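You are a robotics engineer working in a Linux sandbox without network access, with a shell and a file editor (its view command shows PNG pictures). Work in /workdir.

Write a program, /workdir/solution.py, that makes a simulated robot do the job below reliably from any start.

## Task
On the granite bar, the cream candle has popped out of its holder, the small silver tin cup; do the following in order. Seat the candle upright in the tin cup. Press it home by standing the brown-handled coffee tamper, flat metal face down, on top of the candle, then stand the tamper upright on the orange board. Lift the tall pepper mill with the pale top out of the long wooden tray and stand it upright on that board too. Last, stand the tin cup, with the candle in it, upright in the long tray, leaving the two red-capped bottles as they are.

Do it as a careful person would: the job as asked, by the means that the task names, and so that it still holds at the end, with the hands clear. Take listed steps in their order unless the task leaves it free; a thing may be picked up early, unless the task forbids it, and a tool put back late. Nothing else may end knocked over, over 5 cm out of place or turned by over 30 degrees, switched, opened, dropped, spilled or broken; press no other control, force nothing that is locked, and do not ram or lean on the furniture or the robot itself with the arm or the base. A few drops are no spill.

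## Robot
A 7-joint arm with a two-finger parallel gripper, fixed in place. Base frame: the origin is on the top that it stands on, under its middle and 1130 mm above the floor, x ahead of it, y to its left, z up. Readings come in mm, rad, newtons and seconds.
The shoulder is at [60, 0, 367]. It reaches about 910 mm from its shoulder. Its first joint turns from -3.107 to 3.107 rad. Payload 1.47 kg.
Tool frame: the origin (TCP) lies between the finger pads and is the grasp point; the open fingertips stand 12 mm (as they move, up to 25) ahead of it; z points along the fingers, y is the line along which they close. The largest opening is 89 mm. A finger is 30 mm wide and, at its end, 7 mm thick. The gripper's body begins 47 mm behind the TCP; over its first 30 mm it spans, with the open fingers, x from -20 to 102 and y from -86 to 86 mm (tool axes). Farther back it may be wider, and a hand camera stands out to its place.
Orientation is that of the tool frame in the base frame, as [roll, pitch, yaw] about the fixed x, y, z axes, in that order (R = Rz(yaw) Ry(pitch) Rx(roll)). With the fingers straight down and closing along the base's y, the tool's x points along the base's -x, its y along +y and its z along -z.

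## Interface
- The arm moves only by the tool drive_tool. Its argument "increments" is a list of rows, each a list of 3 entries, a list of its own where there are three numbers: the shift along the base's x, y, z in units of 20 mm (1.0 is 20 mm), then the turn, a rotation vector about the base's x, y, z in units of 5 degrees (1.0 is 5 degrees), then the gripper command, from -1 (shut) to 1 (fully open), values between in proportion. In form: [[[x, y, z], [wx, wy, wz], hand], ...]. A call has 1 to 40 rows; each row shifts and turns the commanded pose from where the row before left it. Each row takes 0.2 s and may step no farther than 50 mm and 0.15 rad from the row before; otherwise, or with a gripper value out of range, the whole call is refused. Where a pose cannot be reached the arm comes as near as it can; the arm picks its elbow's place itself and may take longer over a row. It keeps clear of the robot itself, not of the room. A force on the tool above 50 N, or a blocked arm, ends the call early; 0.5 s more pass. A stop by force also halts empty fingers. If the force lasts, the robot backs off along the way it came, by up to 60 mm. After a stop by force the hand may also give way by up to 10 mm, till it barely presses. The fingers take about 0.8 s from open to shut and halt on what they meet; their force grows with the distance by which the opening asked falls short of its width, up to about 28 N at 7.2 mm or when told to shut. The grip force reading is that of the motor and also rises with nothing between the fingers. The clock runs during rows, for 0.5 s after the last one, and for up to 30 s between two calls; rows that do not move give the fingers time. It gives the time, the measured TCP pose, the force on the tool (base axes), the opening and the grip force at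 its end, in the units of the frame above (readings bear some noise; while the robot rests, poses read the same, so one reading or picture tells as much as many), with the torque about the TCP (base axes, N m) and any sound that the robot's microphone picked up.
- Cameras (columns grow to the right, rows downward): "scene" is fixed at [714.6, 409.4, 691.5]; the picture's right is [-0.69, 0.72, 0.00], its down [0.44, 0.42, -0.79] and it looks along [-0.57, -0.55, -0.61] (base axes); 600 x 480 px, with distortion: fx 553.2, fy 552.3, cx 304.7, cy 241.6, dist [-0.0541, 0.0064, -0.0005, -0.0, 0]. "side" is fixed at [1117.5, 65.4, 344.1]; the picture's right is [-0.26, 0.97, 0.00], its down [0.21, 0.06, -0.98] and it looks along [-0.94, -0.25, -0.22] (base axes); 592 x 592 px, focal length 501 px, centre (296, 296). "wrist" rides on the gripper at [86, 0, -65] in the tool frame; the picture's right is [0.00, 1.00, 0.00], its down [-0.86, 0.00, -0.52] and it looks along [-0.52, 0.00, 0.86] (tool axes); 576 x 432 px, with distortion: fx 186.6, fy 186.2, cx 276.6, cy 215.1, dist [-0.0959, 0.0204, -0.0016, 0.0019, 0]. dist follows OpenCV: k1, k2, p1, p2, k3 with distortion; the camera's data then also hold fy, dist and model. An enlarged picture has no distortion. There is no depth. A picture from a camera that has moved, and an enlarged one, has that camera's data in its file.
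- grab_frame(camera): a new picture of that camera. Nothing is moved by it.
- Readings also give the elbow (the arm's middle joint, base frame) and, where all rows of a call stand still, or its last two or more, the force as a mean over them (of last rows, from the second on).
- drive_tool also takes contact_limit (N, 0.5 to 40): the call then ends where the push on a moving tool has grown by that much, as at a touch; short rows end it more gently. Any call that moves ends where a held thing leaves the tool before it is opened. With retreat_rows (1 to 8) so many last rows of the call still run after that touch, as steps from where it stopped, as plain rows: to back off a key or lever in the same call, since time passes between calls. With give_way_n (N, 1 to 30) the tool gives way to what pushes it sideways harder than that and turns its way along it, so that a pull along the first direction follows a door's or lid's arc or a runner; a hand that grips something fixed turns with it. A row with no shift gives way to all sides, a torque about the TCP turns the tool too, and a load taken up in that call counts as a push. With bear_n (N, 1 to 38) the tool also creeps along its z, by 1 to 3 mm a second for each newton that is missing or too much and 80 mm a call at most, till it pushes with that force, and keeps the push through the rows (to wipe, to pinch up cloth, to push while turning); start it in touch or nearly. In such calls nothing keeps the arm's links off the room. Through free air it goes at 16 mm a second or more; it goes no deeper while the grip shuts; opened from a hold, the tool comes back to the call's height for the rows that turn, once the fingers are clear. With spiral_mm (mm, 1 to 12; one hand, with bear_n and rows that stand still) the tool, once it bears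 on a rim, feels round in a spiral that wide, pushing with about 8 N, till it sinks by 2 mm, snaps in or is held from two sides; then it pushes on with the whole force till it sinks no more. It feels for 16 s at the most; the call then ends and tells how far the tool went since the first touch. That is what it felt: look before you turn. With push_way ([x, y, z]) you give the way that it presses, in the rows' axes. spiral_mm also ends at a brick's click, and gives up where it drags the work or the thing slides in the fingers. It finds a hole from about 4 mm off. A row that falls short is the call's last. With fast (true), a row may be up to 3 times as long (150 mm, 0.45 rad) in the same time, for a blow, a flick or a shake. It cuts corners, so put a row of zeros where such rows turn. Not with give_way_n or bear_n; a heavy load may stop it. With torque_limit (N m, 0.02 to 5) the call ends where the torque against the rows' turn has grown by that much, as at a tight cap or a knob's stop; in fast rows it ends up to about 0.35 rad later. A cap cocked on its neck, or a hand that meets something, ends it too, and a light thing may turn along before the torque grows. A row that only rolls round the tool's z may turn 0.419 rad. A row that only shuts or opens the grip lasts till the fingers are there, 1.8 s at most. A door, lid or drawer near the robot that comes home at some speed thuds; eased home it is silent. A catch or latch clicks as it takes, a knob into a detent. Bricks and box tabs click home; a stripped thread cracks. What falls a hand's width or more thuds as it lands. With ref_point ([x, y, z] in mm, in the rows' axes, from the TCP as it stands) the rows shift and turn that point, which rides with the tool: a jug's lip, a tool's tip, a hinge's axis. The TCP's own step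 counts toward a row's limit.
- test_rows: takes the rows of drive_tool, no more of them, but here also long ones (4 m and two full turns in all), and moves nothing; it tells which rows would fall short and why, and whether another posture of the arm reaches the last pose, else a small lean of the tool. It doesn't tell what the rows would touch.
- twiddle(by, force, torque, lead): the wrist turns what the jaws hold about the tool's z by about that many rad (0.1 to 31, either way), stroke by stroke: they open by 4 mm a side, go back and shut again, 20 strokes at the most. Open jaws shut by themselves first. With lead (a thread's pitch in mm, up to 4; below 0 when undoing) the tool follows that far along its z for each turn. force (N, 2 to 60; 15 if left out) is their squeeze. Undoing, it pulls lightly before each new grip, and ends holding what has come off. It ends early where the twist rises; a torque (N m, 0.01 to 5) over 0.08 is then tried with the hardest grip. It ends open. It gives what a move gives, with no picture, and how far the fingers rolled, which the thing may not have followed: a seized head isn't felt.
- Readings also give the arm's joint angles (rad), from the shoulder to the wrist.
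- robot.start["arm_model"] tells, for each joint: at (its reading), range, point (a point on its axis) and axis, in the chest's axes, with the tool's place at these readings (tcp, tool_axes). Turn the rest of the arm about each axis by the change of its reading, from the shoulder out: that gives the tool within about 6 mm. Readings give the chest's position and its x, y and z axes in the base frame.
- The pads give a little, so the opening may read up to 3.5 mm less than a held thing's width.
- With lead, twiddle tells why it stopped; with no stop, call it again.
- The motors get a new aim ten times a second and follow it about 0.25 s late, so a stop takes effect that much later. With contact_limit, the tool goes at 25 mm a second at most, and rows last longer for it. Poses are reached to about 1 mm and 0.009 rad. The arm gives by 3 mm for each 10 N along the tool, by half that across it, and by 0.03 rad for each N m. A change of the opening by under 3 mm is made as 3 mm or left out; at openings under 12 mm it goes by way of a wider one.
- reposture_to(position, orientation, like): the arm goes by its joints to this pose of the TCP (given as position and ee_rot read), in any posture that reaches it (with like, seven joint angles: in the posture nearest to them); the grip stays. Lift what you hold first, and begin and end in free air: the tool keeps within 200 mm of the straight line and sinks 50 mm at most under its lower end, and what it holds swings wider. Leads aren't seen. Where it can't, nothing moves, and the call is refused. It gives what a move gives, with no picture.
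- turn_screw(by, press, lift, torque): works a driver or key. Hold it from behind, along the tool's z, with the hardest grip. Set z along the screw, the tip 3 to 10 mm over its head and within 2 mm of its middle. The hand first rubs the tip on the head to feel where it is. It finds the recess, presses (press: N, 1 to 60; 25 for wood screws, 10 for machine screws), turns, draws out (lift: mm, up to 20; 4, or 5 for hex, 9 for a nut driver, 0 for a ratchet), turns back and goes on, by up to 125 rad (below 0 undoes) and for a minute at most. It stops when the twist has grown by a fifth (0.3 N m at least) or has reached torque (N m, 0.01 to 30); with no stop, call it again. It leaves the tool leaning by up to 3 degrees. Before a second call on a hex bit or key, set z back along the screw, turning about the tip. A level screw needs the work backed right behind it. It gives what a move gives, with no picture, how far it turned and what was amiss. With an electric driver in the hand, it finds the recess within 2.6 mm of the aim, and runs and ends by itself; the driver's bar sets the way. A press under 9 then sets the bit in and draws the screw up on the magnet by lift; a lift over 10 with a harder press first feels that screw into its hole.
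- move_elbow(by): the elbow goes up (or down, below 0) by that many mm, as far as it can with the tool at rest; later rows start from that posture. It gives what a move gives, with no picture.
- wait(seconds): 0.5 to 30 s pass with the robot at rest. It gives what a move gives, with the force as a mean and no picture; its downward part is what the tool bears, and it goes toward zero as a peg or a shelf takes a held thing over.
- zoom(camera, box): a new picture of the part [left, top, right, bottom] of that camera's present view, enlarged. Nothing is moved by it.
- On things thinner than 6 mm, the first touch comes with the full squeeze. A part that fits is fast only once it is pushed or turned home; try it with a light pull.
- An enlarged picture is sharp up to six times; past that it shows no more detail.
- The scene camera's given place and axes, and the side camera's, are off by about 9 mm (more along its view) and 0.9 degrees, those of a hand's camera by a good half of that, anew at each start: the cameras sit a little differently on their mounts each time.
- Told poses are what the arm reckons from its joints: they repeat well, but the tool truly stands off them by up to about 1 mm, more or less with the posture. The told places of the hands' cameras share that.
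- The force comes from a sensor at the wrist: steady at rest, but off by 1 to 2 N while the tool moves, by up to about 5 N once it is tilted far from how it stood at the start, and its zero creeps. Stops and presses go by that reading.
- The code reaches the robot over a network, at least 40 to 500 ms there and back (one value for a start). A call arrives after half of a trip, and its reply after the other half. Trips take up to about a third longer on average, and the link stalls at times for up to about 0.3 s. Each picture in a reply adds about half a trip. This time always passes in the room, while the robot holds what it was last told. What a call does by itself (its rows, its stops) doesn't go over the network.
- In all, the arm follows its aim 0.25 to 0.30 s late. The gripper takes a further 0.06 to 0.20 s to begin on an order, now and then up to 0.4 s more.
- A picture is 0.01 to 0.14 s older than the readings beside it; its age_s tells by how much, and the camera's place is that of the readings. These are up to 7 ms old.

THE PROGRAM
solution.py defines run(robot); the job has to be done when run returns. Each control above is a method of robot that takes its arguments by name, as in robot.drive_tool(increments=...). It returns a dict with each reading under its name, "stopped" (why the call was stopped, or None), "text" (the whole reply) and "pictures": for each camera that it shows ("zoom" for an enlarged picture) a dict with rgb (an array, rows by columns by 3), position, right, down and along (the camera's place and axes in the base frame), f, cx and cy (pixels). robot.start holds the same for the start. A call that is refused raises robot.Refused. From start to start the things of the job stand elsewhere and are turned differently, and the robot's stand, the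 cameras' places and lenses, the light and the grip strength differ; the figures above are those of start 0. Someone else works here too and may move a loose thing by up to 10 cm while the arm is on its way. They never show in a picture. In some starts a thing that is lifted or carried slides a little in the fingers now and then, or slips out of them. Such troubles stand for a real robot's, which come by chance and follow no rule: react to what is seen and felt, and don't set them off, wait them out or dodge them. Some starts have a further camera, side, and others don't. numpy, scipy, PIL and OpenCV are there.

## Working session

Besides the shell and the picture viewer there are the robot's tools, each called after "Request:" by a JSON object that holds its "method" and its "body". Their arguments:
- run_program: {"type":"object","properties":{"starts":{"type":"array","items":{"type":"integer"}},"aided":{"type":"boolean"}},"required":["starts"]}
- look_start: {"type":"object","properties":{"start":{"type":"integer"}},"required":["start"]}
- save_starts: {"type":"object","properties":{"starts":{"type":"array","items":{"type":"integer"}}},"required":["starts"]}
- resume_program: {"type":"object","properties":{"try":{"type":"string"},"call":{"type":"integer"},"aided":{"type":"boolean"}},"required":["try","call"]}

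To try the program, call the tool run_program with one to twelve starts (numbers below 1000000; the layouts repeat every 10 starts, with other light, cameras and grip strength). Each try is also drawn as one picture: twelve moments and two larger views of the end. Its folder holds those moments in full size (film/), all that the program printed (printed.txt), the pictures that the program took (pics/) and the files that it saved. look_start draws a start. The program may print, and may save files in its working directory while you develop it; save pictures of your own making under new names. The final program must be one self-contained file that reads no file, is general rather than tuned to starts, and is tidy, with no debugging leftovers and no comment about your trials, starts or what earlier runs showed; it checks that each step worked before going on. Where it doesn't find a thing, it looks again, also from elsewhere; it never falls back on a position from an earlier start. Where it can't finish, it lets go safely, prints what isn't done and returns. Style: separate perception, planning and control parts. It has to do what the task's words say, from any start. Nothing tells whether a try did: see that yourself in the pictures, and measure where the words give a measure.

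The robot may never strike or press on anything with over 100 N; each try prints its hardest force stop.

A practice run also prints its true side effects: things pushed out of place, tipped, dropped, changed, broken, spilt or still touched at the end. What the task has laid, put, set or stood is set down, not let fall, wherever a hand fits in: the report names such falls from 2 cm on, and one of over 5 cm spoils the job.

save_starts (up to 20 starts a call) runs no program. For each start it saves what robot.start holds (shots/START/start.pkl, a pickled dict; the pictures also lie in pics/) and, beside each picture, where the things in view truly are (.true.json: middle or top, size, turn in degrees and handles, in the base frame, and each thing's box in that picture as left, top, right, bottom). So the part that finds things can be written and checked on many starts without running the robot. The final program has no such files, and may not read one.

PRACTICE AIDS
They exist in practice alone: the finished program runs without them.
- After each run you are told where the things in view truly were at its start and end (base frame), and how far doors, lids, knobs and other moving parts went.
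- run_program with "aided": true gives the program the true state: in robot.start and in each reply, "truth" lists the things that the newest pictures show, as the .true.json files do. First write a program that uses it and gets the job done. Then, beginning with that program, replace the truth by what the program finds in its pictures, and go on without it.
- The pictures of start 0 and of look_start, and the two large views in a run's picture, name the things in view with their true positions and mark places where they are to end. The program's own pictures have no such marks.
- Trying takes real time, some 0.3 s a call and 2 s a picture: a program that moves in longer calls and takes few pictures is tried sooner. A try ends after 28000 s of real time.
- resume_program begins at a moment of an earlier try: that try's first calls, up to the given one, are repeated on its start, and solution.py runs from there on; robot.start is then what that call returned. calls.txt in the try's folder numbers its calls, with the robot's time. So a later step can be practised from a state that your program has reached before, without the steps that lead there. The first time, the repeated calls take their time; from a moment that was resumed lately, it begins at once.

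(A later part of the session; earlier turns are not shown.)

```bash
cd /workdir && cat src/b_perception.py
```

```text
# =================================================================== perception

SURVEYED = (-60, -800), (640, 700)
COLOURS = {  # ranges of log brightness, log red/green and log green/blue, relative to the granite
    "cream": ((0.25, 3.0), (-0.14, 0.16), (-0.10, 0.32)),
    "pale": ((-0.05, 3.0), (-0.03, 0.24), (0.07, 0.50)),
    "brown": ((-1.1, 0.7), (0.18, 0.75), (0.02, 0.48)),
    "orange": ((-0.2, 1.0), (0.26, 0.70), (0.40, 1.20)),
    "red": ((-0.7, 1.2), (0.60, 2.50), (-0.50, 0.22)),
    "dark": ((-5.0, -0.6), (-2.0, 2.0), (-2.0, 2.0)),
    "metal": ((-1.0, 3.0), (-0.28, 0.12), (-0.35, 0.14)),
}


def lookup(image, pixels):
    """Interpolated values at an array of pixels (rows of points); zero off the picture."""
    pixels = pixels.astype(np.float32)
    return np.concatenate([cv2.remap(image, pixels[k:k + 30000], None, cv2.INTER_LINEAR)
                           for k in range(0, len(pixels), 30000)])


def blur(image, sigma):
    return cv2.GaussianBlur(image, (0, 0), sigma)


class View:
    """A picture of the hand camera. All views share one mount: the camera's shift and turn on the hand."""

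    def __init__(self, picture, mount, hand):
        self.logs = np.log(picture["rgb"].astype(np.float32) + 4)
        self.mount, self.hand = mount, hand
        self.focal = np.array([picture["f"], picture.get("fy", picture["f"])])
        self.centre = np.array([picture["cx"], picture["cy"]]) - 0.5
        self.lens = np.array(picture.get("dist", np.zeros(5)))
        self.told_eye = np.array(picture["position"])
        self.told_axes = Rotation.from_matrix(np.column_stack([picture[k] for k in ("right", "down", "along")]))
        self.granite = np.median(self.logs, (0, 1))
        self.settle()

    def settle(self):
        """Take up the present estimate of the mount."""
        self.eye = self.told_eye + self.told_axes.apply(self.mount[:3])
        self.axes = (self.told_axes * Rotation.from_rotvec(self.mount[3:])).as_matrix()
        self._maps = {}

    def _kept(self, key, make):
        if key not in self._maps:
            self._maps[key] = make()
        return self._maps[key]

    def project(self, points):
        """Pixels and depths; what is far out of the field of view lands off the picture."""
        seen = (points - self.eye) @ self.axes
        depth = np.maximum(seen[..., 2], 1e-3)
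        x, y = np.clip(seen[..., 0] / depth, -3, 3), np.clip(seen[..., 1] / depth, -3, 3)
        if self.lens.any():
            k1, k2, p1, p2, k3 = self.lens
            r2 = x * x + y * y
            held = np.minimum(r2, 5)
            gain = 1 + held * (k1 + held * (k2 + held * k3)) + 2 * (p1 * y + p2 * x)
            x, y = x * gain + p2 * r2, y * gain + p1 * r2
        return np.stack([x, y], -1) * self.focal + self.centre, depth

    def scale(self, point):
        """Pixels to the mm at this point."""
        return self.focal[0] / np.linalg.norm(point - self.eye)

    def balance(self, granite_points):
        """Take the granite's colour as the reference, to be rid of exposure and colour cast."""
        pixels, depth = self.project(granite_points[:, None])
        shown = lookup(self.cover([]), pixels) > depth
        if shown.sum() > 30:
            self.granite = np.median(lookup(self.logs, pixels)[shown], 0)

    def colour(self, name):
        """How well each pixel has this colour, from 0 to 1."""
        def make():
            red, green, blue = cv2.split(blur(self.logs, 0.8) - self.granite.astype(np.float32))
            fit = np.ones_like(red)
            for value, (low, high), soft in zip((red, red - green, green - blue), COLOURS[name], (0.3, 0.1, 0.1)):
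                fit *= np.clip(np.minimum(value - low, high - value) / soft + 0.5, 0, 1)
            return fit * self._plainness() if name in ("metal", "cream") else fit
        return self._kept(name, make)

    def _plainness(self):
        """1 where the granite's dark specks are absent."""
        size = int(np.clip(5 * self.focal[0] / self.eye[2], 2, 15))
        grey = blur(self.logs.mean(2), 0.25 * size)
        specks = cv2.morphologyEx(grey, cv2.MORPH_BLACKHAT, np.ones((2 * size + 1,) * 2, np.uint8))
        return np.clip(1.5 - blur(np.minimum(specks, 0.15), size) / 0.06, 0, 1)

    def edges(self, sigma):
        """The direction across the edge at each pixel, as a vector of twice its angle, shorter for faint edges."""
        sigma = 0.7 * 1.5 ** max(0, round(np.log(sigma / 0.7) / np.log(1.5)))

        def make():
            red, green, blue = cv2.split(blur(self.logs, sigma))
            image = cv2.merge([green, 2 * (red - green), 1.5 * (green - blue)])
            dx, dy = (cv2.Sobel(image, -1, *order, scale=sigma / 8) for order in ((1, 0), (0, 1)))
            xx, yy, xy = (dx * dx).sum(2), (dy * dy).sum(2), (dx * dy).sum(2)
            strength = np.sqrt(xx + yy) + 1e-6
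            return np.dstack([xx - yy, 2 * xy]) / (strength * (strength + 0.03))[..., None]
        return self._kept(sigma, make)

    def cover(self, bodies):
        """For each pixel, the depth past which the hand or these (shape, pose) hide things."""
        depths = self._kept("hand", self._hand_cover)
        for shape, pose in bodies:
            depths = np.minimum(depths, self._body_cover(shape, pose))
        return depths

    def _hand_cover(self):
        depths = np.full(self.logs.shape[:2], 3000, np.float32)
        for pixel, depth, radius in zip(*self.project(self.hand[:, :3]), self.hand[:, 3]):
            if depth > 15:
                cv2.circle(depths, tuple(map(int, pixel)), int((radius + 3) * self.focal[0] / depth), 0, -1)
        return depths

    def _body_cover(self, shape, pose):
        depths = np.full(self.logs.shape[:2], 3000, np.float32)
        pixels, depth = self.project(shape.facets(pose))
        for k in np.argsort(-depth.max(1)):
            if depth[k].min() > 15:
                cv2.fillConvexPoly(depths, np.round(pixels[k]).astype(np.int32), float(depth[k].max()))
        return depths

    def speckle(self, points):
        """The fine pattern of the picture laid out on a grid of the bar's plane, and where it shows."""
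        pixels, depth = self.project(points)
        grey = lookup(self.logs.mean(2), pixels)
        shown = ndimage.minimum_filter(lookup(self.cover([]), pixels) > depth, 9)
        return (blur(grey, 1) - blur(grey, 4)) * shown, shown


def match_speckle(first, second, reach, step=1.5, half=16):
    """Pairs of rays, each in its camera's axes, along which two views see the same bit of granite."""
    between = (first.eye + second.eye)[:2] / 2
    points = lattice(between - 330, between + 330, step)
    (one, shown), (other, shown_too) = first.speckle(points), second.speckle(points)
    usable = ndimage.minimum_filter(shown & shown_too, 2 * half + 1)
    wide, pairs = half + reach, []
    for i, j in itertools.product(range(wide, min(points.shape[:2]) - wide, 24), repeat=2):
        patch = one[i - half:i + half + 1, j - half:j + half + 1]
        if not usable[i, j] or np.median(np.abs(patch)) < 0.03:
            continue
        fit = cv2.matchTemplate(other[i - wide:i + wide + 1, j - wide:j + wide + 1], patch, cv2.TM_CCOEFF_NORMED)
        p, q = np.unravel_index(fit.argmax(), fit.shape)
        if fit[p, q] > 0.7 and 0 < min(p, q) and max(p, q) < 2 * reach:
            fine = [(a - c) / (2 * (a - 2 * b + c) - 1e-9) for a, b, c in (fit[p - 1:p + 2, q], fit[p, q - 1:q + 2])]
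            shift = np.array([p - reach + fine[0], q - reach + fine[1], 0]) * step
            pairs.append([(points[i, j] - first.eye) @ first.axes, (points[i, j] + shift - second.eye) @ second.axes])
    return np.reshape(pairs, (-1, 2, 3))


def calibrate(views, mount):
    """Adjust the mount so that all views agree on where the granite's specks lie."""
    def ground(view, rays, guess):
        eye = view.told_eye + view.told_axes.apply(guess[:3])
        rays = (view.told_axes * Rotation.from_rotvec(guess[3:])).apply(rays)
        return eye[:2] - rays[:, :2] * eye[2] / rays[:, 2:]

    def misfit(guess, matches):
        gaps = [(ground(a, rays[:, 0], guess) - ground(b, rays[:, 1], guess)).ravel() for a, b, rays in matches]
        return np.concatenate(gaps + [0.3 * guess / expected])

    expected = np.array([4, 4, 6, 0.008, 0.008, 0.008])
    for reach, tolerance in ((22, 2.0), (3, 0.5)):
        matches = [(a, b, match_speckle(a, b, reach)) for a, b in itertools.combinations(views, 2)]
        matches = [match for match in matches if len(match[2])]
        mount[:] = least_squares(misfit, mount, loss="cauchy", f_scale=tolerance, x_scale=expected, args=(matches,)).x
        for view in views:
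            view.settle()


class BarMap:
    """Where the bar's top is, and where big fixtures such as the microwave stand on it."""
    STEP = 6

    def __init__(self, views):
        self.points = lattice(*SURVEYED, self.STEP)
        self.granite = self._granite(views)
        top = np.zeros(self.granite.shape, np.uint8)
        if not self.granite.any():
            raise Setback("the bar's top is not to be seen")
        cv2.fillConvexPoly(top, cv2.convexHull(cv2.findNonZero(self.granite.astype(np.uint8))), 1)
        self._inset = (ndimage.distance_transform_edt(top) - ndimage.distance_transform_edt(1 - top)) * self.STEP
        self._room = np.full(top.shape, 1000.0)

    def _granite(self, views):
        """Granite is where two views show the same speckle in the bar's plane."""
        fine = lattice(*SURVEYED, self.STEP / 4)
        patterns = [np.clip(view.speckle(fine)[0], -0.08, 0.08) for view in views]
        found = np.zeros(fine.shape[:2], bool)
        for a, b in itertools.combinations(patterns, 2):
            found |= blur(a * b, 5) > 0.3 * blur(a * a + b * b, 5) + 0.0004
        return ndimage.binary_opening(found[::4, ::4], np.ones((6, 6)))

    def find_fixtures(self, views, bodies):
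        """A fixture is a big patch that is dark in every view in which no known body hides it."""
        dark, bright = np.zeros_like(self.granite), self.granite.copy()
        for view in views:
            pixels, depth = view.project(self.points)
            shown = lookup(cv2.erode(view.cover(bodies), np.ones((7, 7))), pixels) > 2900
            darkness = lookup(blur(view.colour("dark"), 1.5), pixels)
            dark |= shown & (darkness >= 0.6)
            bright |= shown & (darkness < 0.3)
        clear = np.min([shape.distance(pose, self.points) for shape, pose in bodies], 0) > 50
        ahead = self.points[..., 0] > SHOULDER[0]
        self.fixtures = ndimage.binary_opening(
            ndimage.binary_closing(dark & ~bright, iterations=3) & clear & ahead, np.ones((7, 7)))
        if self.fixtures.any():
            self._room = self.STEP * (ndimage.distance_transform_edt(~self.fixtures)
                                      - ndimage.distance_transform_edt(self.fixtures))

    def _read(self, values, points):
        cells = np.moveaxis((points[..., :2] - SURVEYED[0]) / self.STEP, -1, 0)
        return ndimage.map_coordinates(values, cells.reshape(2, -1), order=1, mode="nearest").reshape(cells.shape[1:])

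    def inset(self, points):
        """How far points lie within the bar's edge."""
        return self._read(self._inset, points)

    def room(self, points):
        """The level distance to the nearest fixture."""
        return self._read(self._room, points)


class Finder:
    """Fits one shape to a few views, by the direction of edges along its outline and by its colours."""

    def __init__(self, shape, views, others):
        self.shape, self.views = shape, views
        self.covers = [view.cover(others) for view in views]

    def share_shown(self, pose):
        """The largest share of the outline that any of the views could show."""
        shares = []
        for view, cover in zip(self.views, self.covers):
            points, _, weights = self.shape.outline(pose[None], view.eye)
            pixels, depth = view.project(points)
            shares.append((weights * (lookup(cover, pixels) > depth)).sum() / (weights.sum() + 1e-6))
        return max(shares)

    def colour_score(self, poses):
        total, count = np.zeros(len(poses)), np.ones(len(poses))
        for view, cover in zip(self.views, self.covers):
            for points, colour in self.shape.patches(poses, view.eye):
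                pixels, depth = view.project(points)
                shown = lookup(cover, pixels) > depth
                total += (lookup(view.colour(colour), pixels) * shown).sum(1)
                count += (0.9 * shown + 0.1).sum(1)
        return total / count

    def edge_score(self, poses, coarseness):
        total, length = np.zeros(len(poses)), np.full(len(poses), 1e-6)
        for view, cover in zip(self.views, self.covers):
            points, steps, weights = self.shape.outline(poses, view.eye)
            pixels, depth = view.project(points)
            du, dv = np.moveaxis(unit(view.project(points + 0.1 * steps)[0] - pixels), -1, 0)
            weights = weights * np.linalg.norm(np.cross(steps, unit(points - view.eye)), axis=-1)
            shown = lookup(cover, pixels) > depth
            field = lookup(view.edges(coarseness * view.scale(poses[0, :3])), pixels)
            total += (weights * shown * (field[..., 0] * (dv * dv - du * du) - field[..., 1] * 2 * du * dv)).sum(1)
            length += (weights * (0.85 * shown + 0.15)).sum(1)
        return total / length

    def score(self, poses, coarseness):
        colour = self.colour_score(poses)
        return (self.edge_score(poses, coarseness) + 0.15 * colour) * np.minimum(0.4 + 1.2 * colour, 1)

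    def refine(self, pose, moves, stages=(2.5, 1.0, 0.4)):
        """The best pose near this one and its score; moves are the likely errors, one to a row."""
        def moved(amounts):
            poses = pose + amounts @ moves
            return np.c_[poses[:, :3], unit(poses[:, 3:])]

        best, spread, score = np.zeros(len(moves)), 1.0, 0.0
        for coarseness in stages:
            best, score = climb(lambda tries: self.score(moved(tries), coarseness) - 0.002 * np.square(tries).sum(1),
                                best, spread, rounds=2 + len(moves) // 2, batch=16 * (len(moves) + 1))
            spread *= 0.4
        return moved(best[None])[0], score

    def search(self, poses, moves_of, keep=4):
        """The best fit that starts from any of these poses, and its score."""
        colours = np.concatenate([self.colour_score(part) for part in np.array_split(poses, len(poses) // 20000 + 1)])
        poses = poses[np.argsort(-colours)[:3000]]
        scores = np.concatenate([self.score(part, 2.5) for part in np.array_split(poses, len(poses) // 1000 + 1)])
        poses, fits = poses[np.argsort(-scores)], []
        while len(poses) and len(fits) < keep:
            fits.append(self.refine(poses[0], moves_of(poses[0])))
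            poses = poses[np.linalg.norm((poses - poses[0]) * [1, 1, 1, 40, 40, 40], axis=1) > 18]
        self.fits = fits
        return max(fits, key=lambda fit: fit[1])


def level_moves(pose, shift=4.0):
    """Errors of a thing that rests on a known level: shifts, and a turn unless it stands upright."""
    moves = [np.r_[shift, 0, 0, 0, 0, 0], np.r_[0, shift, 0, 0, 0, 0]]
    if abs(pose[5]) < 0.99:
        moves.append(np.r_[0, 0, 0, np.cross(UP, pose[3:]) * shift / 60])
    return np.array(moves)


def free_moves(pose, shift=4.0):
    """Errors of a thing that may lie any way."""
    return np.vstack([np.eye(3, 6) * shift, np.c_[np.zeros((2, 3)), swing(UP, pose[3:]).T[:2] * shift / 35]])
```

```bash
cd /workdir && cat src/c_eyes.py src/d_planning.py
```

```text
class Scene:
    """What is known of the bar and of where the things on it are."""

    def __init__(self):
        self.bar, self.poses = None, {}

    def bodies(self, without=()):
        """Everything that stands up from the bar, as (shape, pose)."""
        return ROBOT_PARTS + [body for body in self.poses.items() if body[0] is not BOARD and body[0] not in without]

    def ground(self, points):
        """The height at which a thing would stand at these points."""
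        heights = np.zeros(points.shape[:-1])
        for shape in (BOARD, TRAY):
            if shape in self.poses:
                pose = self.poses[shape]
                heights = np.where(shape.inset(pose, points) > 0, shape.floor_height(pose), heights)
        return heights

    def grounded(self, points):
        return points * [1, 1, 0] + self.ground(points)[..., None] * UP

    def stands_on(self, shape, support):
        pose, under = self.poses[shape], self.poses[support]
        return (tilt(pose) < 0.12 and support.inset(under, pose[:3]) > shape.radius
                and abs(shape.lowest(pose) - support.floor_height(under)) < 8)

    def candle_in_cup(self):
        """Whether the candle stands straight in the cup, right down on its floor."""
        candle, cup = self.poses[CANDLE], self.poses[CUP]
        gap = candle[:3] - seated_candle(cup)[:3]
        return np.linalg.norm(gap) < 7 and candle[3:] @ cup[3:] > np.cos(0.15)


def seated_candle(cup_pose):
    return np.r_[CUP.point(cup_pose, CUP_FLOOR + CANDLE.height / 2), cup_pose[3:]]


class Eyes:
    """Takes pictures with the hand camera and keeps the scene up to date with them."""
    FOUND, STILL_THERE = 0.42, 0.28

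    def __init__(self, robot, arm, scene):
        self.robot, self.arm, self.scene = robot, arm, scene
        self.mount = np.zeros(6)

    def look(self):
        balls = np.vstack([finger_balls(self.arm.opening), PALM_BALLS])
        balls[:, :3] = self.arm.stance[:3] + balls[:, :3] @ tool_axes(self.arm.stance).T
        view = View(self.robot.grab_frame(camera="wrist")["pictures"]["wrist"], self.mount, balls)
        if self.scene.bar:
            view.balance(self.scene.bar.points[self.scene.bar.granite])
        return view

    def enlarge(self, view, shape, pose):
        """An enlarged view of this thing, taken from where the hand took the given view."""
        pixels = view.project(shape.facets(pose).reshape(-1, 3))[0]
        margin, size = 22 * view.scale(pose[:3]), np.array(view.logs.shape[1::-1])
        low = np.clip(pixels.min(0) - margin, 0, size - 60)
        high = np.clip(pixels.max(0) + margin, low + 60, size)
        reply = self.robot.zoom(camera="wrist", box=[int(v) for v in (*low, *high)])
        close = View(reply["pictures"]["zoom"], self.mount, view.hand)
        close.granite = view.granite
        return close

    def map_bar(self, views):
        calibrate(views, self.mount)
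        self.scene.bar = bar = BarMap(views)
        for view in views:
            view.balance(bar.points[bar.granite])

    def _finder(self, shape, views):
        return Finder(shape, views, self.scene.bodies(without=[shape]))

    def _rest_poses(self, shape, fallen):
        """Every way in which this thing might rest on the bar."""
        flat = isinstance(shape, Oblong)
        places = lattice(*SURVEYED, 10 if flat or fallen else 5).reshape(-1, 3)
        places = places[self.scene.bar.inset(places) > -40]
        if not (flat or fallen):
            poses = shape.standing(self.scene.grounded(places))
            for bottle in BOTTLES:
                if bottle is not shape and bottle in self.scene.poses:
                    poses = poses[bottle.level_distance(self.scene.poses[bottle], poses) > 15]
            return poses
        turns = np.arange(24) * np.pi / (24 if flat or shape is CANDLE else 12)
        places, headings = np.repeat(places, len(turns), 0), np.tile(turns, len(places))
        if fallen:
            return shape.lying(self.scene.grounded(places), headings)
        return np.c_[places + UP * (shape.height / 2 + MAT_THICKNESS * (shape is TRAY)), level(headings)]

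    def _propped_poses(self, shape):
        """Poses in which a fallen thing might lean in or on the cup or the tray."""
        random, poses = np.random.default_rng(0), []
        for prop in (CUP, TRAY):
            if prop is not shape and prop in self.scene.poses:
                reach = prop.size + shape.size / 2
                some = np.c_[self.scene.poses[prop][:3] + random.uniform(-reach, reach, (80000, 3)),
                             unit(random.normal(size=(80000, 3)) + UP * 0.7)]
                some[:, 2] += random.uniform(0, 65, len(some)) - shape.lowest(some)
                poses.append(some[some[:, 5] > -0.4])
        return np.vstack(poses) if poses else self._rest_poses(shape, fallen=True)

    def find(self, shape, views, may_have_fallen=False):
        """Search the whole bar for a thing; tells whether it was found."""
        finder = self._finder(shape, views)
        pose, score = finder.search(self._rest_poses(shape, fallen=False), level_moves)
        if may_have_fallen:
            fits = [finder.refine(pose, free_moves(pose, 6)),
                    finder.search(self._rest_poses(shape, fallen=True), level_moves, keep=6),
                    finder.search(self._propped_poses(shape), free_moves, keep=6)]
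            other, better = max(fits, key=lambda fit: fit[1])
            if better > score + 0.06:
                pose, score = other, better
        dlog("find", shape.name, pose, score)  #DEV
        if score > self.FOUND:
            self.scene.poses[shape] = pose
        return score > self.FOUND

    def measure(self, shape, view):
        """Measure a thing closely, near where it is thought to be; gives how far off that was."""
        known = self.scene.poses[shape]
        finder = self._finder(shape, [self.enlarge(view, shape, known)])
        pose, score = finder.refine(known, level_moves(known))
        loose, better = finder.refine(pose, free_moves(pose))
        dlog("measure", shape.name, pose, score, loose, better, terr(shape, pose))  #DEV
        if better > score + 0.08:
            pose, score = loose, better
        if score < self.FOUND:
            raise Setback(f"the {shape.name} is not where it was expected")
        self.scene.poses[shape] = pose
        return np.linalg.norm(pose[:3] - known[:3])

    def check_scene(self, view, without=()):
        """Make sure that all that this view shows well is still where it was."""
        for shape, known in self.scene.poses.items():
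            if shape in without or np.linalg.norm((known[:3] - view.eye)[:2]) > 1.3 * (view.eye[2] - known[2]):
                continue
            finder = self._finder(shape, [view])
            if finder.share_shown(known) > 0.55:
                pose, score = finder.refine(known, level_moves(known, 3))
                dlog("  check", shape.name, score, np.linalg.norm(pose[:3] - known[:3]), finder.share_shown(known))  #DEV
                if score < self.STILL_THERE or np.linalg.norm(pose[:3] - known[:3]) > 8:
                    raise Setback(f"the {shape.name} has been moved")

    def measure_load(self, load, view):
        """Measure how a thing sits in the fingers now: it may slide along them and swivel between them."""
        stance = self.arm.stance
        known, (side, across, ahead) = load.pose(stance), tool_axes(stance).T
        finder = self._finder(load.shape, [view])
        moves = np.array([np.r_[side * 2, 0, 0, 0], np.r_[ahead * 2, 0, 0, 0],
                          np.r_[0, 0, 0, np.cross(across, known[3:]) * 0.03]])
        pose, score = finder.refine(known, moves)
        slid = known + np.random.default_rng(0).uniform([-10, -4, -14], [10, 20, 14], (3000, 3)) @ moves
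        other, better = finder.search(np.c_[slid[:, :3], unit(slid[:, 3:])], lambda _: moves, keep=2)
        unmoved = finder.score(known[None], 1.0)[0]
        dlog("load", load.shape.name, "same", unmoved, "near", score, pose - known, "far", better, other - known, terr(load.shape, known))  #DEV
        if better > score + 0.04:
            pose, score = other, better
        if score < self.STILL_THERE:
            raise Setback(f"the {load.shape.name} does not sit in the fingers as it did")
        return pose if finder.score(pose[None], 1.0)[0] > unmoved + 0.08 else known


# ===================================================================== planning

TRAVEL_HEIGHT = 350.0
STANDOFF = 75.0
CARRY_GAP = 10.0
MAX_TWIST = 2.4
IMPOSSIBLE = 1e4


@dataclass
class Hold:
    """Where a thing is gripped: the height on it, how far the fingertips go past that, and its width there."""
    height: float
    depth: float
    width: float

    @property
    def opening(self):
        return min(self.width + 28, FULL_OPENING)


HOLDS = {CANDLE: Hold(70, 20, 44), CUP: Hold(50, 25, 69), TAMPER: Hold(72, 29, 39.5), MILL: Hold(215, 25, 63)}
FALLEN_HOLDS = {CANDLE: Hold(45, 12, 44), CUP: Hold(48, 18, 69), TAMPER: Hold(72, 13, 39.5), MILL: Hold(185, 18, 63)}


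def has_fallen(pose):
    return tilt(pose) > 0.7


def hold_for(shape, pose):
    return (FALLEN_HOLDS if has_fallen(pose) else HOLDS)[shape]


def backed(stance, distance):
    """The stance drawn back along the fingers."""
    stance = np.array(stance)
    stance[..., :3] -= tool_axes(stance)[..., 2] * distance
    return stance


def raised(stance, height=TRAVEL_HEIGHT):
    stance = np.array(stance)
    stance[..., 2] = np.maximum(stance[..., 2], height)
    return stance


def way_in(stance):
    """The stances from travel height down to this one."""
    back = backed(stance, 2 * STANDOFF)
    return [raised(back), back, backed(stance, STANDOFF), stance]


def arc(start, end):
    """Stances on a way that swings round the arm's column."""
    shares = np.linspace(0, 1, 2 + int(abs(bearing(end) - bearing(start)) // 0.25))[1:, None]
    radius, angle = (one + shares * (other - one) for one, other in (
        [np.linalg.norm(stance[:2] - SHOULDER[:2]) for stance in (start, end)], (bearing(start), bearing(end))))
    stances = start + shares * (end - start)
    stances[:, :2] = SHOULDER[:2] + radius * level(angle[:, 0])[:, :2]
    return list(stances)


def grasp_stance(shape, pose, attitude):
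    """The stance, with this heading, roll and lean, at which the fingers shut on a thing."""
    hold = hold_for(shape, pose)
    stance = np.concatenate([np.broadcast_to(shape.point(pose, hold.height), np.shape(attitude)), attitude], -1)
    return backed(stance, fingertip(hold.width) - hold.depth)


def standing_stance(load, foot, heading):
    """The stance, with this heading, at which a load stands upright on this point."""
    stance = np.zeros(np.shape(heading) + (6,))
    stance[..., 3], stance[..., 4:] = heading, roll_and_lean(load.seat[3:])
    stance[..., :3] = foot - load.shape.point(load.pose(stance), 0)
    return stance


class Planner:
    """Chooses grasps, places and ways that keep the hand and its load clear of all else."""

    def __init__(self, scene):
        self.scene = scene

    def cramp(self, stances, opening, without):
        """A cost for each stance that grows as the hand nears things, fixtures or the wrist's limits."""
        balls = np.vstack([finger_balls(opening), PALM_BALLS[[0, 6, 7, 13]], BODY_BALLS])
        axes = tool_axes(stances)
        ahead = axes[..., 2]
        wrist = stances[..., :3] - 247 * ahead
        to_elbow = unit(SHOULDER + UP * 290 - wrist)
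        knuckle = wrist + 76 * unit(to_elbow - ahead * (to_elbow * ahead).sum(-1, keepdims=True))
        centres = np.concatenate([stances[..., None, :3] + balls[:, :3] @ np.swapaxes(axes, -1, -2),
                                  np.stack([knuckle, knuckle + 100 * to_elbow], -2)], -2)
        radii = np.r_[balls[:, 3], 55, 50]
        things = np.min([shape.distance(pose, centres) for shape, pose in self.scene.bodies(without)], 0) - radii
        cost = 0
        for gaps, least, wanted in ((things, 1, 8 + 0.8 * radii), (centres[..., 2] - radii, 1, 0.6 * radii),
                                    (self.scene.bar.room(centres) - radii, 10, 50 + radii)):
            cost = cost + (np.maximum(wanted - gaps, 0) ** 2).sum(-1) / 200
            cost = cost + IMPOSSIBLE * np.ceil(np.maximum(least - gaps.min(-1), 0))
        twist = np.abs(stances[..., 3] - bearing(stances))
        return cost + 0.1 * twist ** 2 + IMPOSSIBLE * (twist > MAX_TWIST)

    def _approach_cost(self, stances, opening, without):
        along = [stances, backed(stances, 35), backed(stances, STANDOFF), backed(stances, 2 * STANDOFF)]
        along += [(along[-1] + raised(along[-1])) / 2]
        return np.max([self.cramp(some, opening, without) for some in along], 0)

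    def grasps(self, shape, goal, riders=()):
        """Stances at which to grip a thing that is to stand on the goal, the best first."""
        pose, without = self.scene.poses[shape], [shape, *riders]
        hold = hold_for(shape, pose)
        if tilt(pose) > 0.15:
            headings = np.arctan2(pose[4], pose[3]) + np.array([0, np.pi])
        else:
            headings = np.arange(24) * np.pi / 12
        headings = bearing(pose) + wrap(headings - bearing(pose))
        attitudes = np.array([(h, 0, lean) for h in headings for lean in np.radians(np.arange(-60, 61, 10))])
        stances = grasp_stance(shape, pose, attitudes)
        costs = self._approach_cost(stances, hold.opening, without) + 4 * np.abs(attitudes[:, 2])
        body = np.vstack([PALM_BALLS, BODY_BALLS])
        ranked = []
        for k in np.argsort(costs)[:60]:
            load = Load(shape, pose, hold.width)
            load.reseat(stances[k], pose)
            if costs[k] < IMPOSSIBLE and (shape.distance(load.seat, body[:, :3]) - body[:, 3]).min() > 2:
                ranked.append((costs[k] + self._placings(load, goal, stances[k, 3], without)[1].min(), k))
        dlog("grasps", [(round(float(c), 1), np.round(np.degrees(attitudes[k])).tolist()) for c, k in sorted(ranked)[:3]])  #DEV
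        return [stances[k] for cost, k in sorted(ranked) if cost < IMPOSSIBLE]

    def _placings(self, load, goal, heading, without):
        turns = np.arange(-18, 19) * np.pi / 12
        stances = standing_stance(load, goal, heading + turns)
        costs = self._approach_cost(stances, min(load.opening + 10, FULL_OPENING), without)
        return stances, costs + 0.3 * np.abs(turns) + 4 * np.square(stances[:, 4:]).sum(1)

    def placings(self, load, goal, heading, riders=()):
        """Stances at which to stand a load on the goal, the best first."""
        stances, costs = self._placings(load, goal, heading, [load.shape, *riders])
        dlog("placings", costs.min(), np.degrees(stances[costs.argmin(), 3:]))  #DEV
        return [stances[k] for k in np.argsort(costs) if costs[k] < IMPOSSIBLE]

    def _skim(self, load, stances, without):
        """These stances at the height at which the load just clears what is under it, and a cost for each."""
        balls = load.shape.balls(load.seat)
        centres = stances[..., None, :3] + balls[:, :3] @ np.swapaxes(tool_axes(stances), -1, -2)
        floor = np.maximum(self.scene.ground(centres).max(-1), BOARD.height)
        cost = (np.maximum(70 - self.scene.bar.inset(centres).min(-1), 0) / 30) ** 2
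        cost += (np.maximum(60 + load.shape.radius - self.scene.bar.room(centres).min(-1), 0) / 4) ** 2
        for shape, pose in self.scene.bodies(without):
            gap = shape.level_distance(pose, centres).min(-1) - load.shape.radius
            floor = np.where(gap < 6, np.maximum(floor, shape.highest(pose) + WICK * (shape is CANDLE)), floor)
            cost += (np.clip(30 - gap, 0, 30) / 15) ** 2
        stances = stances.copy()
        stances[..., 2] += floor + CARRY_GAP - load.shape.lowest(load.pose(stances))
        return stances, cost + (floor / 30) ** 2

    def carry_way(self, load, start, end, riders=()):
        """A low way for a load from over one stance to over another, round things rather than over them."""
        without = [load.shape, *riders]

        def ways(bends, count):
            knots = np.repeat(np.linspace(start, end, 4)[None], len(bends), 0)
            knots[:, 1:3, [0, 1, 3]] += bends.reshape(-1, 2, 3) * [1, 1, 0.004]
            shares = np.linspace(0, 3, 3 * count + 1)
            return np.maximum(1 - np.abs(shares[:, None] - np.arange(4)), 0) @ knots

        def merit(bends):
            stances, cost = self._skim(load, ways(bends, 8), without)
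            cost = 1 + cost + np.minimum(self.cramp(stances, load.opening, without), 300)
            steps = np.linalg.norm(np.diff(stances, axis=1) * [1, 1, 0, 40, 40, 40], axis=-1)
            return -((cost[:, 1:] + cost[:, :-1]) * steps).sum(1) - 0.01 * np.square(steps).sum(1)

        span = np.linalg.norm((end - start)[:2])
        bends = climb(merit, np.zeros(6), 0.25 * span + 1, rounds=7, batch=64)[0] if span > 30 else np.zeros(6)
        way = self._skim(load, ways(bends[None], 3 + int((span + 60 * np.abs(end - start)[3:].max()) // 12))[0], without)[0]
        if self.cramp(way, load.opening, without).max() > 2 * IMPOSSIBLE:
            raise Setback(f"there is no clear way for the {load.shape.name}")
        stepped = [way[0]]
        for before, after in zip(way, way[1:]):
            if abs(after[2] - before[2]) > 8:
                stepped.append(raised(before, after[2]) if after[2] > before[2] else raised(after, before[2]))
            stepped.append(after)
        return stepped

    def _room(self, points, without):
        """The level distance from points to the nearest low thing and to the nearest tall one."""
        low, tall = np.full(len(points), 1000.0), self.scene.bar.room(points) - 40
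        for shape, pose in self.scene.bodies(without):
            gaps = tall if shape.highest(pose) > 150 else low
            np.minimum(gaps, shape.level_distance(pose, points), out=gaps)
        return low, tall

    def _crowding(self, shape, points, without):
        low, tall = self._room(points, without)
        return (np.maximum(shape.radius + 60 - low, 0) ** 2 + 0.3 * np.maximum(140 - tall, 0) ** 2
                + np.maximum(90 - self.scene.bar.inset(points), 0) ** 2) / 10

    def board_spot(self, shape):
        """A roomy place well within the board. The tamper keeps to the side away from the mill's way."""
        poses = self.scene.poses
        points = self.scene.grounded(lattice(poses[BOARD] - 160, poses[BOARD] + 160, 5).reshape(-1, 3))
        points = points[BOARD.inset(poses[BOARD], points) > shape.radius + 28]
        cost = self._crowding(shape, points, [shape])
        if shape is MILL:
            cost += np.maximum(190 - CUP.level_distance(poses[CUP], points), 0) ** 2 / 50
            cost += np.maximum(170 - self.scene.bar.inset(points), 0) - BOARD.inset(poses[BOARD], points)
        else:
            cost -= 0.3 * MILL.level_distance(poses[MILL], points)
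        return points[cost.argmin()]

    def tray_spot(self):
        """The roomiest place on the tray's middle line."""
        tray = self.scene.poses[TRAY]
        points = self.scene.grounded(tray[:3] + np.outer(np.arange(-110, 111), tray[3:]))
        to_end = TRAY.half[0] - TRAY.wall - np.abs(np.arange(-110, 111))
        room = np.minimum(to_end, self._room(points, [CUP, CANDLE])[1] - 10)
        if room.max() < CUP.radius:
            raise Setback("there is no room for the cup in the tray")
        return points[room.argmax()]

    def free_spot(self, shape, near, riders=()):
        """A clear, level place near this point on which to stand a thing for the time being."""
        points = self.scene.grounded(lattice(near - 300, near + 301, 10).reshape(-1, 3))
        poses = self.scene.poses
        points = points[(np.abs(BOARD.inset(poses[BOARD], points)) > shape.radius + 5)
                        & (TRAY.inset(poses[TRAY], points) < 0)]
        cost = self._crowding(shape, points, [shape, *riders]) + np.linalg.norm((points - near[:3])[:, :2], axis=1)
        return points[cost.argmin()]
```

```bash
cd /workdir && cat src/e_control.py src/f_job.py src/dev.py
```

```text
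# ====================================================================== control

class Arm:
    """Drives the hand through stances and keeps track of what it was last told."""
    ROW_TIME, ROW_SHIFT, ROW_TURN, MAX_ROWS = 0.2, 20.0, np.radians(5), 40

    def __init__(self, robot):
        self.robot = robot
        self.grip = 1.0
        self._read(robot.start)
        self.aim = self.stance.copy()

    def _read(self, reply):
        position, axes = np.array(reply["position"]), Rotation.from_euler("xyz", reply["ee_rot"]).as_matrix()
        self.stance = np.r_[position, 0, roll_and_lean(axes[2])]
        turn = axes @ tool_axes(self.stance).T
        roughly = bearing(position) - reply["joint angles"][6]
        self.stance[3] = roughly + wrap(np.arctan2(turn[1, 0], turn[0, 0]) - roughly)
        self.opening, self.elbow = reply["grip_width"], np.array(reply["elbow"])
        self.force = np.array(reply.get("mean force", reply["ft_force"]))
        return reply

    def _rows(self, stances):
        stances = np.vstack([self.aim, stances])
        axes = tool_axes(stances)
        turns = Rotation.from_matrix(axes[1:] @ np.swapaxes(axes[:-1], 1, 2)).as_rotvec() / self.ROW_TURN
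        shifts = np.diff(stances[:, :3], axis=0) / self.ROW_SHIFT
        return [[shift.tolist(), turn.tolist(), self.grip] for shift, turn in zip(shifts, turns)]

    def _paced(self, way, speed):
        """One stance for each row along a way, with a gentle start and stop."""
        way, step = np.vstack([self.aim, way]), speed * self.ROW_TIME
        changes = np.diff(way, axis=0)
        rows = np.maximum(np.linalg.norm(changes[:, :3], axis=1) / step,
                          np.abs(changes[:, 3:]).sum(1) / min(0.13, step / 150))
        along = np.r_[0, np.cumsum(rows + 1e-6)]
        paces = np.r_[0.5, np.ones(int(along[-1])), 0.6, 0.25]
        stops = np.cumsum(paces) / paces.sum() * along[-1]
        return np.column_stack([np.interp(stops, along, column) for column in way.T])

    def _drive(self, way, speed, **options):
        """Follow a way; gives the reason if it was cut short."""
        stances = self._paced(way, speed)
        for part in np.array_split(stances, -(-len(stances) // self.MAX_ROWS)):
            reply = self._read(self.robot.drive_tool(increments=self._rows(part), **options))
            missed = np.abs(self.stance - part[-1])
            if reply["stopped"] or missed[:3].max() > 5 or missed[3:].max() > 0.08:
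                self.aim = self.stance.copy()
                return reply["stopped"] or "the arm fell short of its aim"
            self.aim = part[-1] + 0.2 * (self.stance - part[-1])
        return None

    def reaches(self, way):
        return "would fall short" not in self.robot.test_rows(increments=self._rows(way))

    def move(self, way, speed=180.0, **options):
        trouble = self._drive(way, speed, **options)
        if trouble:
            raise Setback(trouble)

    def touch(self, stance, speed, force):
        """Move toward a stance until something is met; tells whether it was."""
        trouble = self._drive([stance], speed, contact_limit=force)
        if trouble and "force" not in trouble:
            raise Setback(trouble)
        return bool(trouble)

    def _stay(self, rows, **options):
        return self._read(self.robot.drive_tool(increments=[[[0, 0, 0], [0, 0, 0], self.grip]] * rows, **options))

    def bear_down(self, force, **options):
        """Push straight down with this force for a moment; gives the force that was reached."""
        self._stay(8, bear_n=force, push_way=[0, 0, -1], **options)
        self.aim = self.stance.copy()
        return self.force[2]

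    def set_opening(self, opening):
        self.grip = float(np.clip(2 * opening / FULL_OPENING - 1, -1, 1))
        self._stay(1)

    def rest(self, seconds):
        self._read(self.robot.wait(seconds=seconds))

    def raise_elbow(self):
        """Keep the elbow over the shoulder, away from what stands beside the robot."""
        aside = np.cross(level(bearing(self.stance)), self.elbow - SHOULDER)[2]
        if abs(aside) > 90:
            self._read(self.robot.move_elbow(by=150))
            self.aim = self.stance.copy()


class Handler:
    """Picks things up, carries them and sets them down, watching each stage."""
    LEG = 140.0

    def __init__(self, arm, eyes, planner, scene):
        self.arm, self.eyes, self.planner, self.scene = arm, eyes, planner, scene
        self.load, self.riders = None, []

    def rise(self):
        """Draw the empty hand back and up to travel height."""
        if self.arm.aim[2] < TRAVEL_HEIGHT - 5:
            ways = [[back, raised(back)] for back in (backed(self.arm.aim, d) for d in (STANDOFF, 35, 0))]
            costs = [self.planner.cramp(np.linspace(*way, 5), self.arm.opening, ()).sum() if self.scene.bar else 0
                     for way in ways]
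            self.arm.move(ways[int(np.argmin(costs))], speed=140)

    def travel(self, stance):
        self.rise()
        self.arm.raise_elbow()
        self.arm.move(arc(self.arm.aim, raised(stance)) + [stance])

    def pick(self, shape, goal):
        """Grip a thing in a way that lets it be stood on the goal."""
        self.riders = [CANDLE] if shape is CUP and self.scene.candle_in_cup() else []
        self.rise()
        for stance in self.planner.grasps(shape, goal, self.riders)[:25]:
            way = way_in(stance)
            if self.arm.reaches(arc(self.arm.aim, way[0]) + way[1:]):
                break
        else:
            raise Setback(f"the {shape.name} cannot be reached")
        self.travel(way[0])
        self.arm.set_opening(hold_for(shape, self.scene.poses[shape]).opening)
        self.eyes.check_scene(self.eyes.look())
        self.arm.move(way[1:3], speed=140)
        view = self.eyes.look()
        self.eyes.check_scene(view, without=[shape])
        self.eyes.measure(shape, view)
        self.grip(shape)

    def grip(self, shape):
        """From just before a thing, close in on it and shut the fingers."""
        pose = self.scene.poses[shape]
        hold = hold_for(shape, pose)
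        self.arm.move([grasp_stance(shape, pose, self.arm.aim[3:])] if np.linalg.norm(
            self.arm.aim[:3] - shape.point(pose, hold.height)) < 40 else way_in(
            grasp_stance(shape, pose, self.arm.aim[3:]))[2:], speed=25, contact_limit=6)
        self.arm.set_opening(0)
        if abs(self.arm.opening - hold.width) > 8:
            self.arm.set_opening(hold.opening)
            raise Setback(f"the fingers did not shut on the {shape.name}")
        self.load = Load(shape, pose, self.arm.opening)
        self.load.reseat(self.arm.stance, pose)
        self.load.seat[[1, 4]] = 0
        self.load.seat[3:] = unit(self.load.seat[3:])

    def _note_load(self):
        pose = self.scene.poses[self.load.shape] = self.load.pose(self.arm.stance)
        if self.riders:
            self.scene.poses[CANDLE] = seated_candle(pose)

    def _watch_load(self):
        """Look at the load; gives the view and how far the load has slid since the last look."""
        if self.arm.opening < self.load.opening - 20:
            raise Setback(f"the {self.load.shape.name} slipped out of the fingers")
        self._note_load()
        view, before = self.eyes.look(), self.load.seat
        self.load.reseat(self.arm.stance, self.eyes.measure_load(self.load, view))
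        self.load.opening = self.arm.opening
        self._note_load()
        return view, np.linalg.norm((self.load.seat - before)[:3])

    def carry(self, goal, watchful=True):
        """Bring the load to just over the goal, a leg at a time."""
        heading, slid = self._placing_heading(goal), 0.0
        for _ in range(16):
            way = self.planner.carry_way(self.load, self.arm.aim, standing_stance(self.load, goal, heading), self.riders)
            lengths = np.cumsum(np.linalg.norm(np.diff([self.arm.aim] + way, axis=0) * [1, 1, 1, 60, 220, 220], axis=1))
            if lengths[-1] < 3:
                return
            count = max(1, np.searchsorted(lengths, lengths[-1] / np.ceil(lengths[-1] / self.LEG) + 1))
            for straight in self._straights(way[:count]):
                self.arm.move(straight, speed=70)
            view, slide = self._watch_load()
            slid += slide
            if watchful:
                if slid > 8:
                    raise Setback(f"the {self.load.shape.name} slid in the fingers")
                self.eyes.check_scene(view, without=[self.load.shape, *self.riders])
            if count == len(way) and slide < 1:
                return
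        raise Setback(f"the {self.load.shape.name} did not get to its place")

    def _straights(self, way):
        """A way cut where it goes straight up or down, so that no such corner is rounded."""
        steep = np.abs(np.diff(np.array([self.arm.aim] + way)[:, 2])) > 8
        return np.split(np.array(way), np.flatnonzero(steep[1:] | steep[:-1]) + 1)

    def _placing_heading(self, goal):
        for stance in self.planner.placings(self.load, goal, self.arm.aim[3], self.riders)[:12]:
            over = [raised(s, s[2] + 60) for s in (self.arm.aim, stance)]
            if self.arm.reaches(over[:1] + arc(*over) + way_in(stance)[::-1]):
                return stance[3]
        raise Setback(f"the place for the {self.load.shape.name} cannot be reached")

    def lower(self, goal):
        """Lower the load straight down until it stands; gives how far over the goal it came to rest."""
        down = self.arm.aim.copy()
        down[2] += goal[2] - self.load.shape.lowest(self.load.pose(down)) - 8
        if not self.arm.touch(down, speed=10, force=4):
            raise Setback(f"nothing was felt under the {self.load.shape.name}")
        self._note_load()
        return self.load.shape.lowest(self.scene.poses[self.load.shape]) - goal[2]

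    def let_go(self):
        self._note_load()
        self.arm.set_opening(self.arm.opening + (10 if self.load.shape is CUP else 20))
        self.load = None

    def step_back(self):
        """Draw the open fingers off what they stood down, and look at it."""
        self.arm.move([backed(self.arm.aim, STANDOFF + 10)], speed=70)
        return self.eyes.look()

    def clear_hand(self):
        """After a setback: stand what is still held on a free place, and take the hand out of the way."""
        if self.load and self.arm.opening > 15:
            goal = self.planner.free_spot(self.load.shape, self.load.pose(self.arm.stance), self.riders)
            try:
                self._watch_load()
                self.carry(goal, watchful=False)
            except Setback as setback:
                print(f"Setting the {self.load.shape.name} down where it is: {setback}")
            if self.arm.opening > 15:
                self.lower(goal * [1, 1, 0])
                self.let_go()
        self.load = None
        self.rise()


# ====================================================================== the job

class Job:
    """Does the first step that the scene shows to be open, over and over, till none is left."""
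    MAX_SETBACKS = 14
    PRESS_FORCE = 18.0

    def __init__(self, robot):
        self.robot = robot
        self.scene, self.arm = Scene(), Arm(robot)
        self.eyes, self.planner = Eyes(robot, self.arm, self.scene), Planner(self.scene)
        self.hand = Handler(self.arm, self.eyes, self.planner, self.scene)
        self.pressed = False

    def view_from(self, x, y, heading=0.0, height=TRAVEL_HEIGHT):
        self.hand.travel(np.array([x, y, height, heading, 0, 0]))
        return self.eyes.look()

    def first_look(self):
        """Map the bar in a sweep along it, and calibrate the camera with two low views over the board."""
        views = [self.view_from(300, y, heading) for y, heading in ((-290, -0.5), (-90, 0.0), (110, 0.5))]
        self.eyes.map_bar(views)
        self.scene.bar.find_fixtures(views, self.scene.bodies())
        far = [y for y in range(200, 420, 20) if self.scene.bar.room(np.linspace([300, 110], [300, y])).min() > 170]
        self.stations = [-490, -290, -90, 110] + far[-1:]
        views += [self.view_from(300, y) for y in far[-1:] + [-490]]
        self.eyes.map_bar(views)
        self.find_things(views)
        self.scene.bar.find_fixtures(views, self.scene.bodies())
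        middle = self.scene.poses[BOARD]
        for twist in (-1.5, 1.5):
            stances = np.array([[*middle[:2], z, bearing(middle) + twist, 0, 0] for z in (170, 230, TRAVEL_HEIGHT)])
            stance = stances[np.argmax(self.planner.cramp(stances, FULL_OPENING, ()) < 3)]
            views.append(self.view_from(*stance[:2], stance[3], stance[2]))
        self.eyes.map_bar(views)
        self.find_things(views)
        self.scene.bar.find_fixtures(views, self.scene.bodies())
        dlog("mount", self.eyes.mount[:3], np.degrees(self.eyes.mount[3:]))  #DEV
        self.mapped = True

    mapped = False

    def find_things(self, views):
        """Find all things afresh; for one that doesn't show, look again from elsewhere."""
        extra = [(x, y, heading) for x, heading in ((380, 0.9), (240, -0.9)) for y in self.stations]
        self.scene.poses.clear()
        for shape in (BOARD, TRAY, *BOTTLES, MILL, CUP, CANDLE, TAMPER):
            while not self.eyes.find(shape, views, may_have_fallen=self.mapped and shape in HOLDS):
                if not extra:
                    raise Setback(f"the {shape.name} is nowhere to be seen")
                views.append(self.view_from(*extra.pop(0)))
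            dlog("   err", terr(shape, self.scene.poses[shape]))  #DEV

    def look_round(self):
        self.hand.rise()
        self.arm.set_opening(FULL_OPENING)
        if not self.mapped:
            self.first_look()
        else:
            self.find_things([self.view_from(300, y) for y in sorted(self.stations, reverse=bool(self.arm.aim[1] > -150))])

    def transfer(self, shape, goal):
        """Bring a thing down on the goal, still held; gives how far over the goal it rests."""
        self.hand.pick(shape, goal)
        self.hand.carry(goal)
        return self.hand.lower(goal)

    def stand(self, shape, goal):
        if self.transfer(shape, goal) > 8:
            raise Setback(f"something is in the way under the {shape.name}")
        self.hand.let_go()
        self.eyes.measure(shape, self.hand.step_back())

    def inspect(self, shape):
        """Measure a thing from close by."""
        pose = self.scene.poses[shape]
        stances = np.array([[*pose[:2], z, bearing(pose) + twist, 0, 0]
                            for z in (150, 220, TRAVEL_HEIGHT) for twist in np.arange(-8, 9) / 4])
        self.hand.travel(stances[np.argmin(self.planner.cramp(stances, self.arm.opening, ()) + stances[:, 2] / 20)])
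        view = self.eyes.look()
        self.eyes.measure(shape, view)
        return view

    def seat_candle(self):
        self.inspect(CUP)
        floor = CUP.point(self.scene.poses[CUP], CUP_FLOOR)
        if self.transfer(CANDLE, floor) > 4:
            self.arm.bear_down(8, spiral_mm=3)
        self.hand.let_go()
        view = self.hand.step_back()
        self.eyes.measure(CANDLE, view)
        self.eyes.measure(CUP, view)

    def press_candle(self):
        if abs(self.transfer(TAMPER, CANDLE.point(self.scene.poses[CANDLE], CANDLE.height))) > 8:
            raise Setback("the tamper did not come down on the candle")
        rest = self.arm.aim.copy()
        force = self.arm.bear_down(self.PRESS_FORCE)
        self.hand.let_go()
        self.arm.rest(2.0)
        self.pressed = force > self.PRESS_FORCE / 2
        self.eyes.measure(TAMPER, self.hand.step_back())
        self.arm.rest(1.0)
        goal = self.planner.board_spot(TAMPER)
        self.hand.grip(TAMPER)
        self.hand.carry(goal)
        self.hand.lower(goal)
        self.hand.let_go()
        self.eyes.measure(TAMPER, self.hand.step_back())

    def open_steps(self):
        """What is still to do, in order, as (words, action)."""
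        scene = self.scene
        self.pressed = self.pressed and scene.candle_in_cup()
        steps = [(not has_fallen(scene.poses[shape]), f"stand the {shape.name} up again",
                  lambda shape=shape: self.stand(shape, self.planner.free_spot(shape, scene.poses[shape])))
                 for shape in (CANDLE, CUP, TAMPER, MILL)]
        steps += [
            (scene.candle_in_cup(), "seat the candle in the cup", self.seat_candle),
            (self.pressed, "press the candle home with the tamper", self.press_candle),
            (scene.stands_on(TAMPER, BOARD), "stand the tamper on the board",
             lambda: self.stand(TAMPER, self.planner.board_spot(TAMPER))),
            (scene.stands_on(MILL, BOARD), "stand the pepper mill on the board",
             lambda: self.stand(MILL, self.planner.board_spot(MILL))),
            (scene.stands_on(CUP, TRAY), "stand the cup in the tray", lambda: self.stand(CUP, self.planner.tray_spot()))]
        return [(words, action) for done, words, action in steps if not done]

    def run(self):
        setbacks, fresh, known = 0, False, False
        steps = [("everything", None)]
        for _ in range(40):
            try:
                if not known:
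                    self.hand.clear_hand()
                    self.look_round()
                    fresh = known = True
                steps = self.open_steps()
                if not steps and fresh:
                    print("The job is done.")
                    return
                fresh, known = False, bool(steps)
                if steps:
                    dlog("=== STEP", steps[0][0])  #DEV
                    steps[0][1]()
            except (Setback, self.robot.Refused) as setback:
                print(f"Setback: {str(setback)[:70]}")
                dlog("=== SETBACK", setback)  #DEV
                known, setbacks = False, setbacks + 1
                if setbacks > 5:
                    break
        print("Not done: " + "; ".join(words for words, _ in steps))


def run(robot):
    Job(robot).run()


# ---------------------------------------------------------------- dev harness
import pickle as _pickle, time as _time, traceback as _tb
_LOG = open('log.txt', 'w', buffering=1)
def dlog(*a):
    print(*[np.round(x, 2) if isinstance(x, (np.ndarray, float, np.floating)) else x for x in a], file=_LOG)
class _Spy:
    NAMES = ['candle', 'tin cup', 'tamper', 'pepper pot', 'orange board', 'wooden tray']
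    STD = ('clock','position','ee_rot','ft_force','moment','grip_width','gripper_force','joint angles','elbow','chest position','chest axes',"joints allow a turn about the tool's z of",'mean force')
    def __init__(s, robot):
        s._r = robot; s.start = robot.start; s.Refused = robot.Refused; s.rec = []; s.truth = {}; s.seen = {}; s.n = 0
        s._note('start', {}, robot.start)
    def _note(s, name, kw, rep):
        slim = dict(rep); slim['pictures'] = {c: {k: v for k, v in p.items() if k != 'rgb'} for c, p in rep.get('pictures', {}).items()}
        for t in rep.get('truth') or []: s.truth[t['name']] = t
        s.rec.append((name, kw, slim, dict(s.truth)))
        if 'position' in rep:
            extra = [l[:110] for l in rep['text'].split('\n') if l.split(':')[0] not in s.STD]
            dlog(' #%d' % s.n, name[:6], len(kw.get('increments', [])), {k: v for k, v in kw.items() if k != 'increments'} or '', 't', rep['clock'], rep['position'], 'F', rep.get('mean force', rep['ft_force']), 'w', rep['grip_width'], rep['gripper_force'], extra or '')
        elif name == 'test_rows':
            dlog(' #%d' % s.n, 'test', rep['text'][:150].replace('\n', ' | '))
        for n in s.NAMES:
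            t = s.truth.get(n)
            if t:
                k = (t['centre'], t['tilt'])
                if s.seen.get(n) != k: dlog('      T', n, *k); s.seen[n] = k
    def __getattr__(s, name):
        def call(**kw):
            s.n += 1
            try:
                rep = getattr(s._r, name)(**kw)
            except s.Refused as e:
                dlog(' #%d' % s.n, name, 'REFUSED', e); s.rec.append((name, kw, str(e), dict(s.truth))); raise
            s._note(name, kw, rep)
            return rep
        return call
_run = run
def run(robot):
    global SPY
    SPY = _Spy(robot); t = _time.process_time()
    try:
        _run(SPY)
    except BaseException:
        dlog(_tb.format_exc()); raise
    finally:
        dlog('cpu', _time.process_time() - t)
        _pickle.dump(SPY.rec, open('rec.pkl', 'wb'))
_TN = {'candle': 'candle', 'tin cup': 'tin cup', 'tamper': 'tamper', 'pepper mill': 'pepper pot', 'orange board': 'orange board', 'long tray': 'wooden tray'}
def terr(shape, pose):
    t = SPY.truth.get(_TN.get(shape.name))
    return '' if not t else 'ERR %s' % np.round(pose[:3] - t['centre'], 1)
np.set_printoptions(suppress=True, linewidth=200)
```

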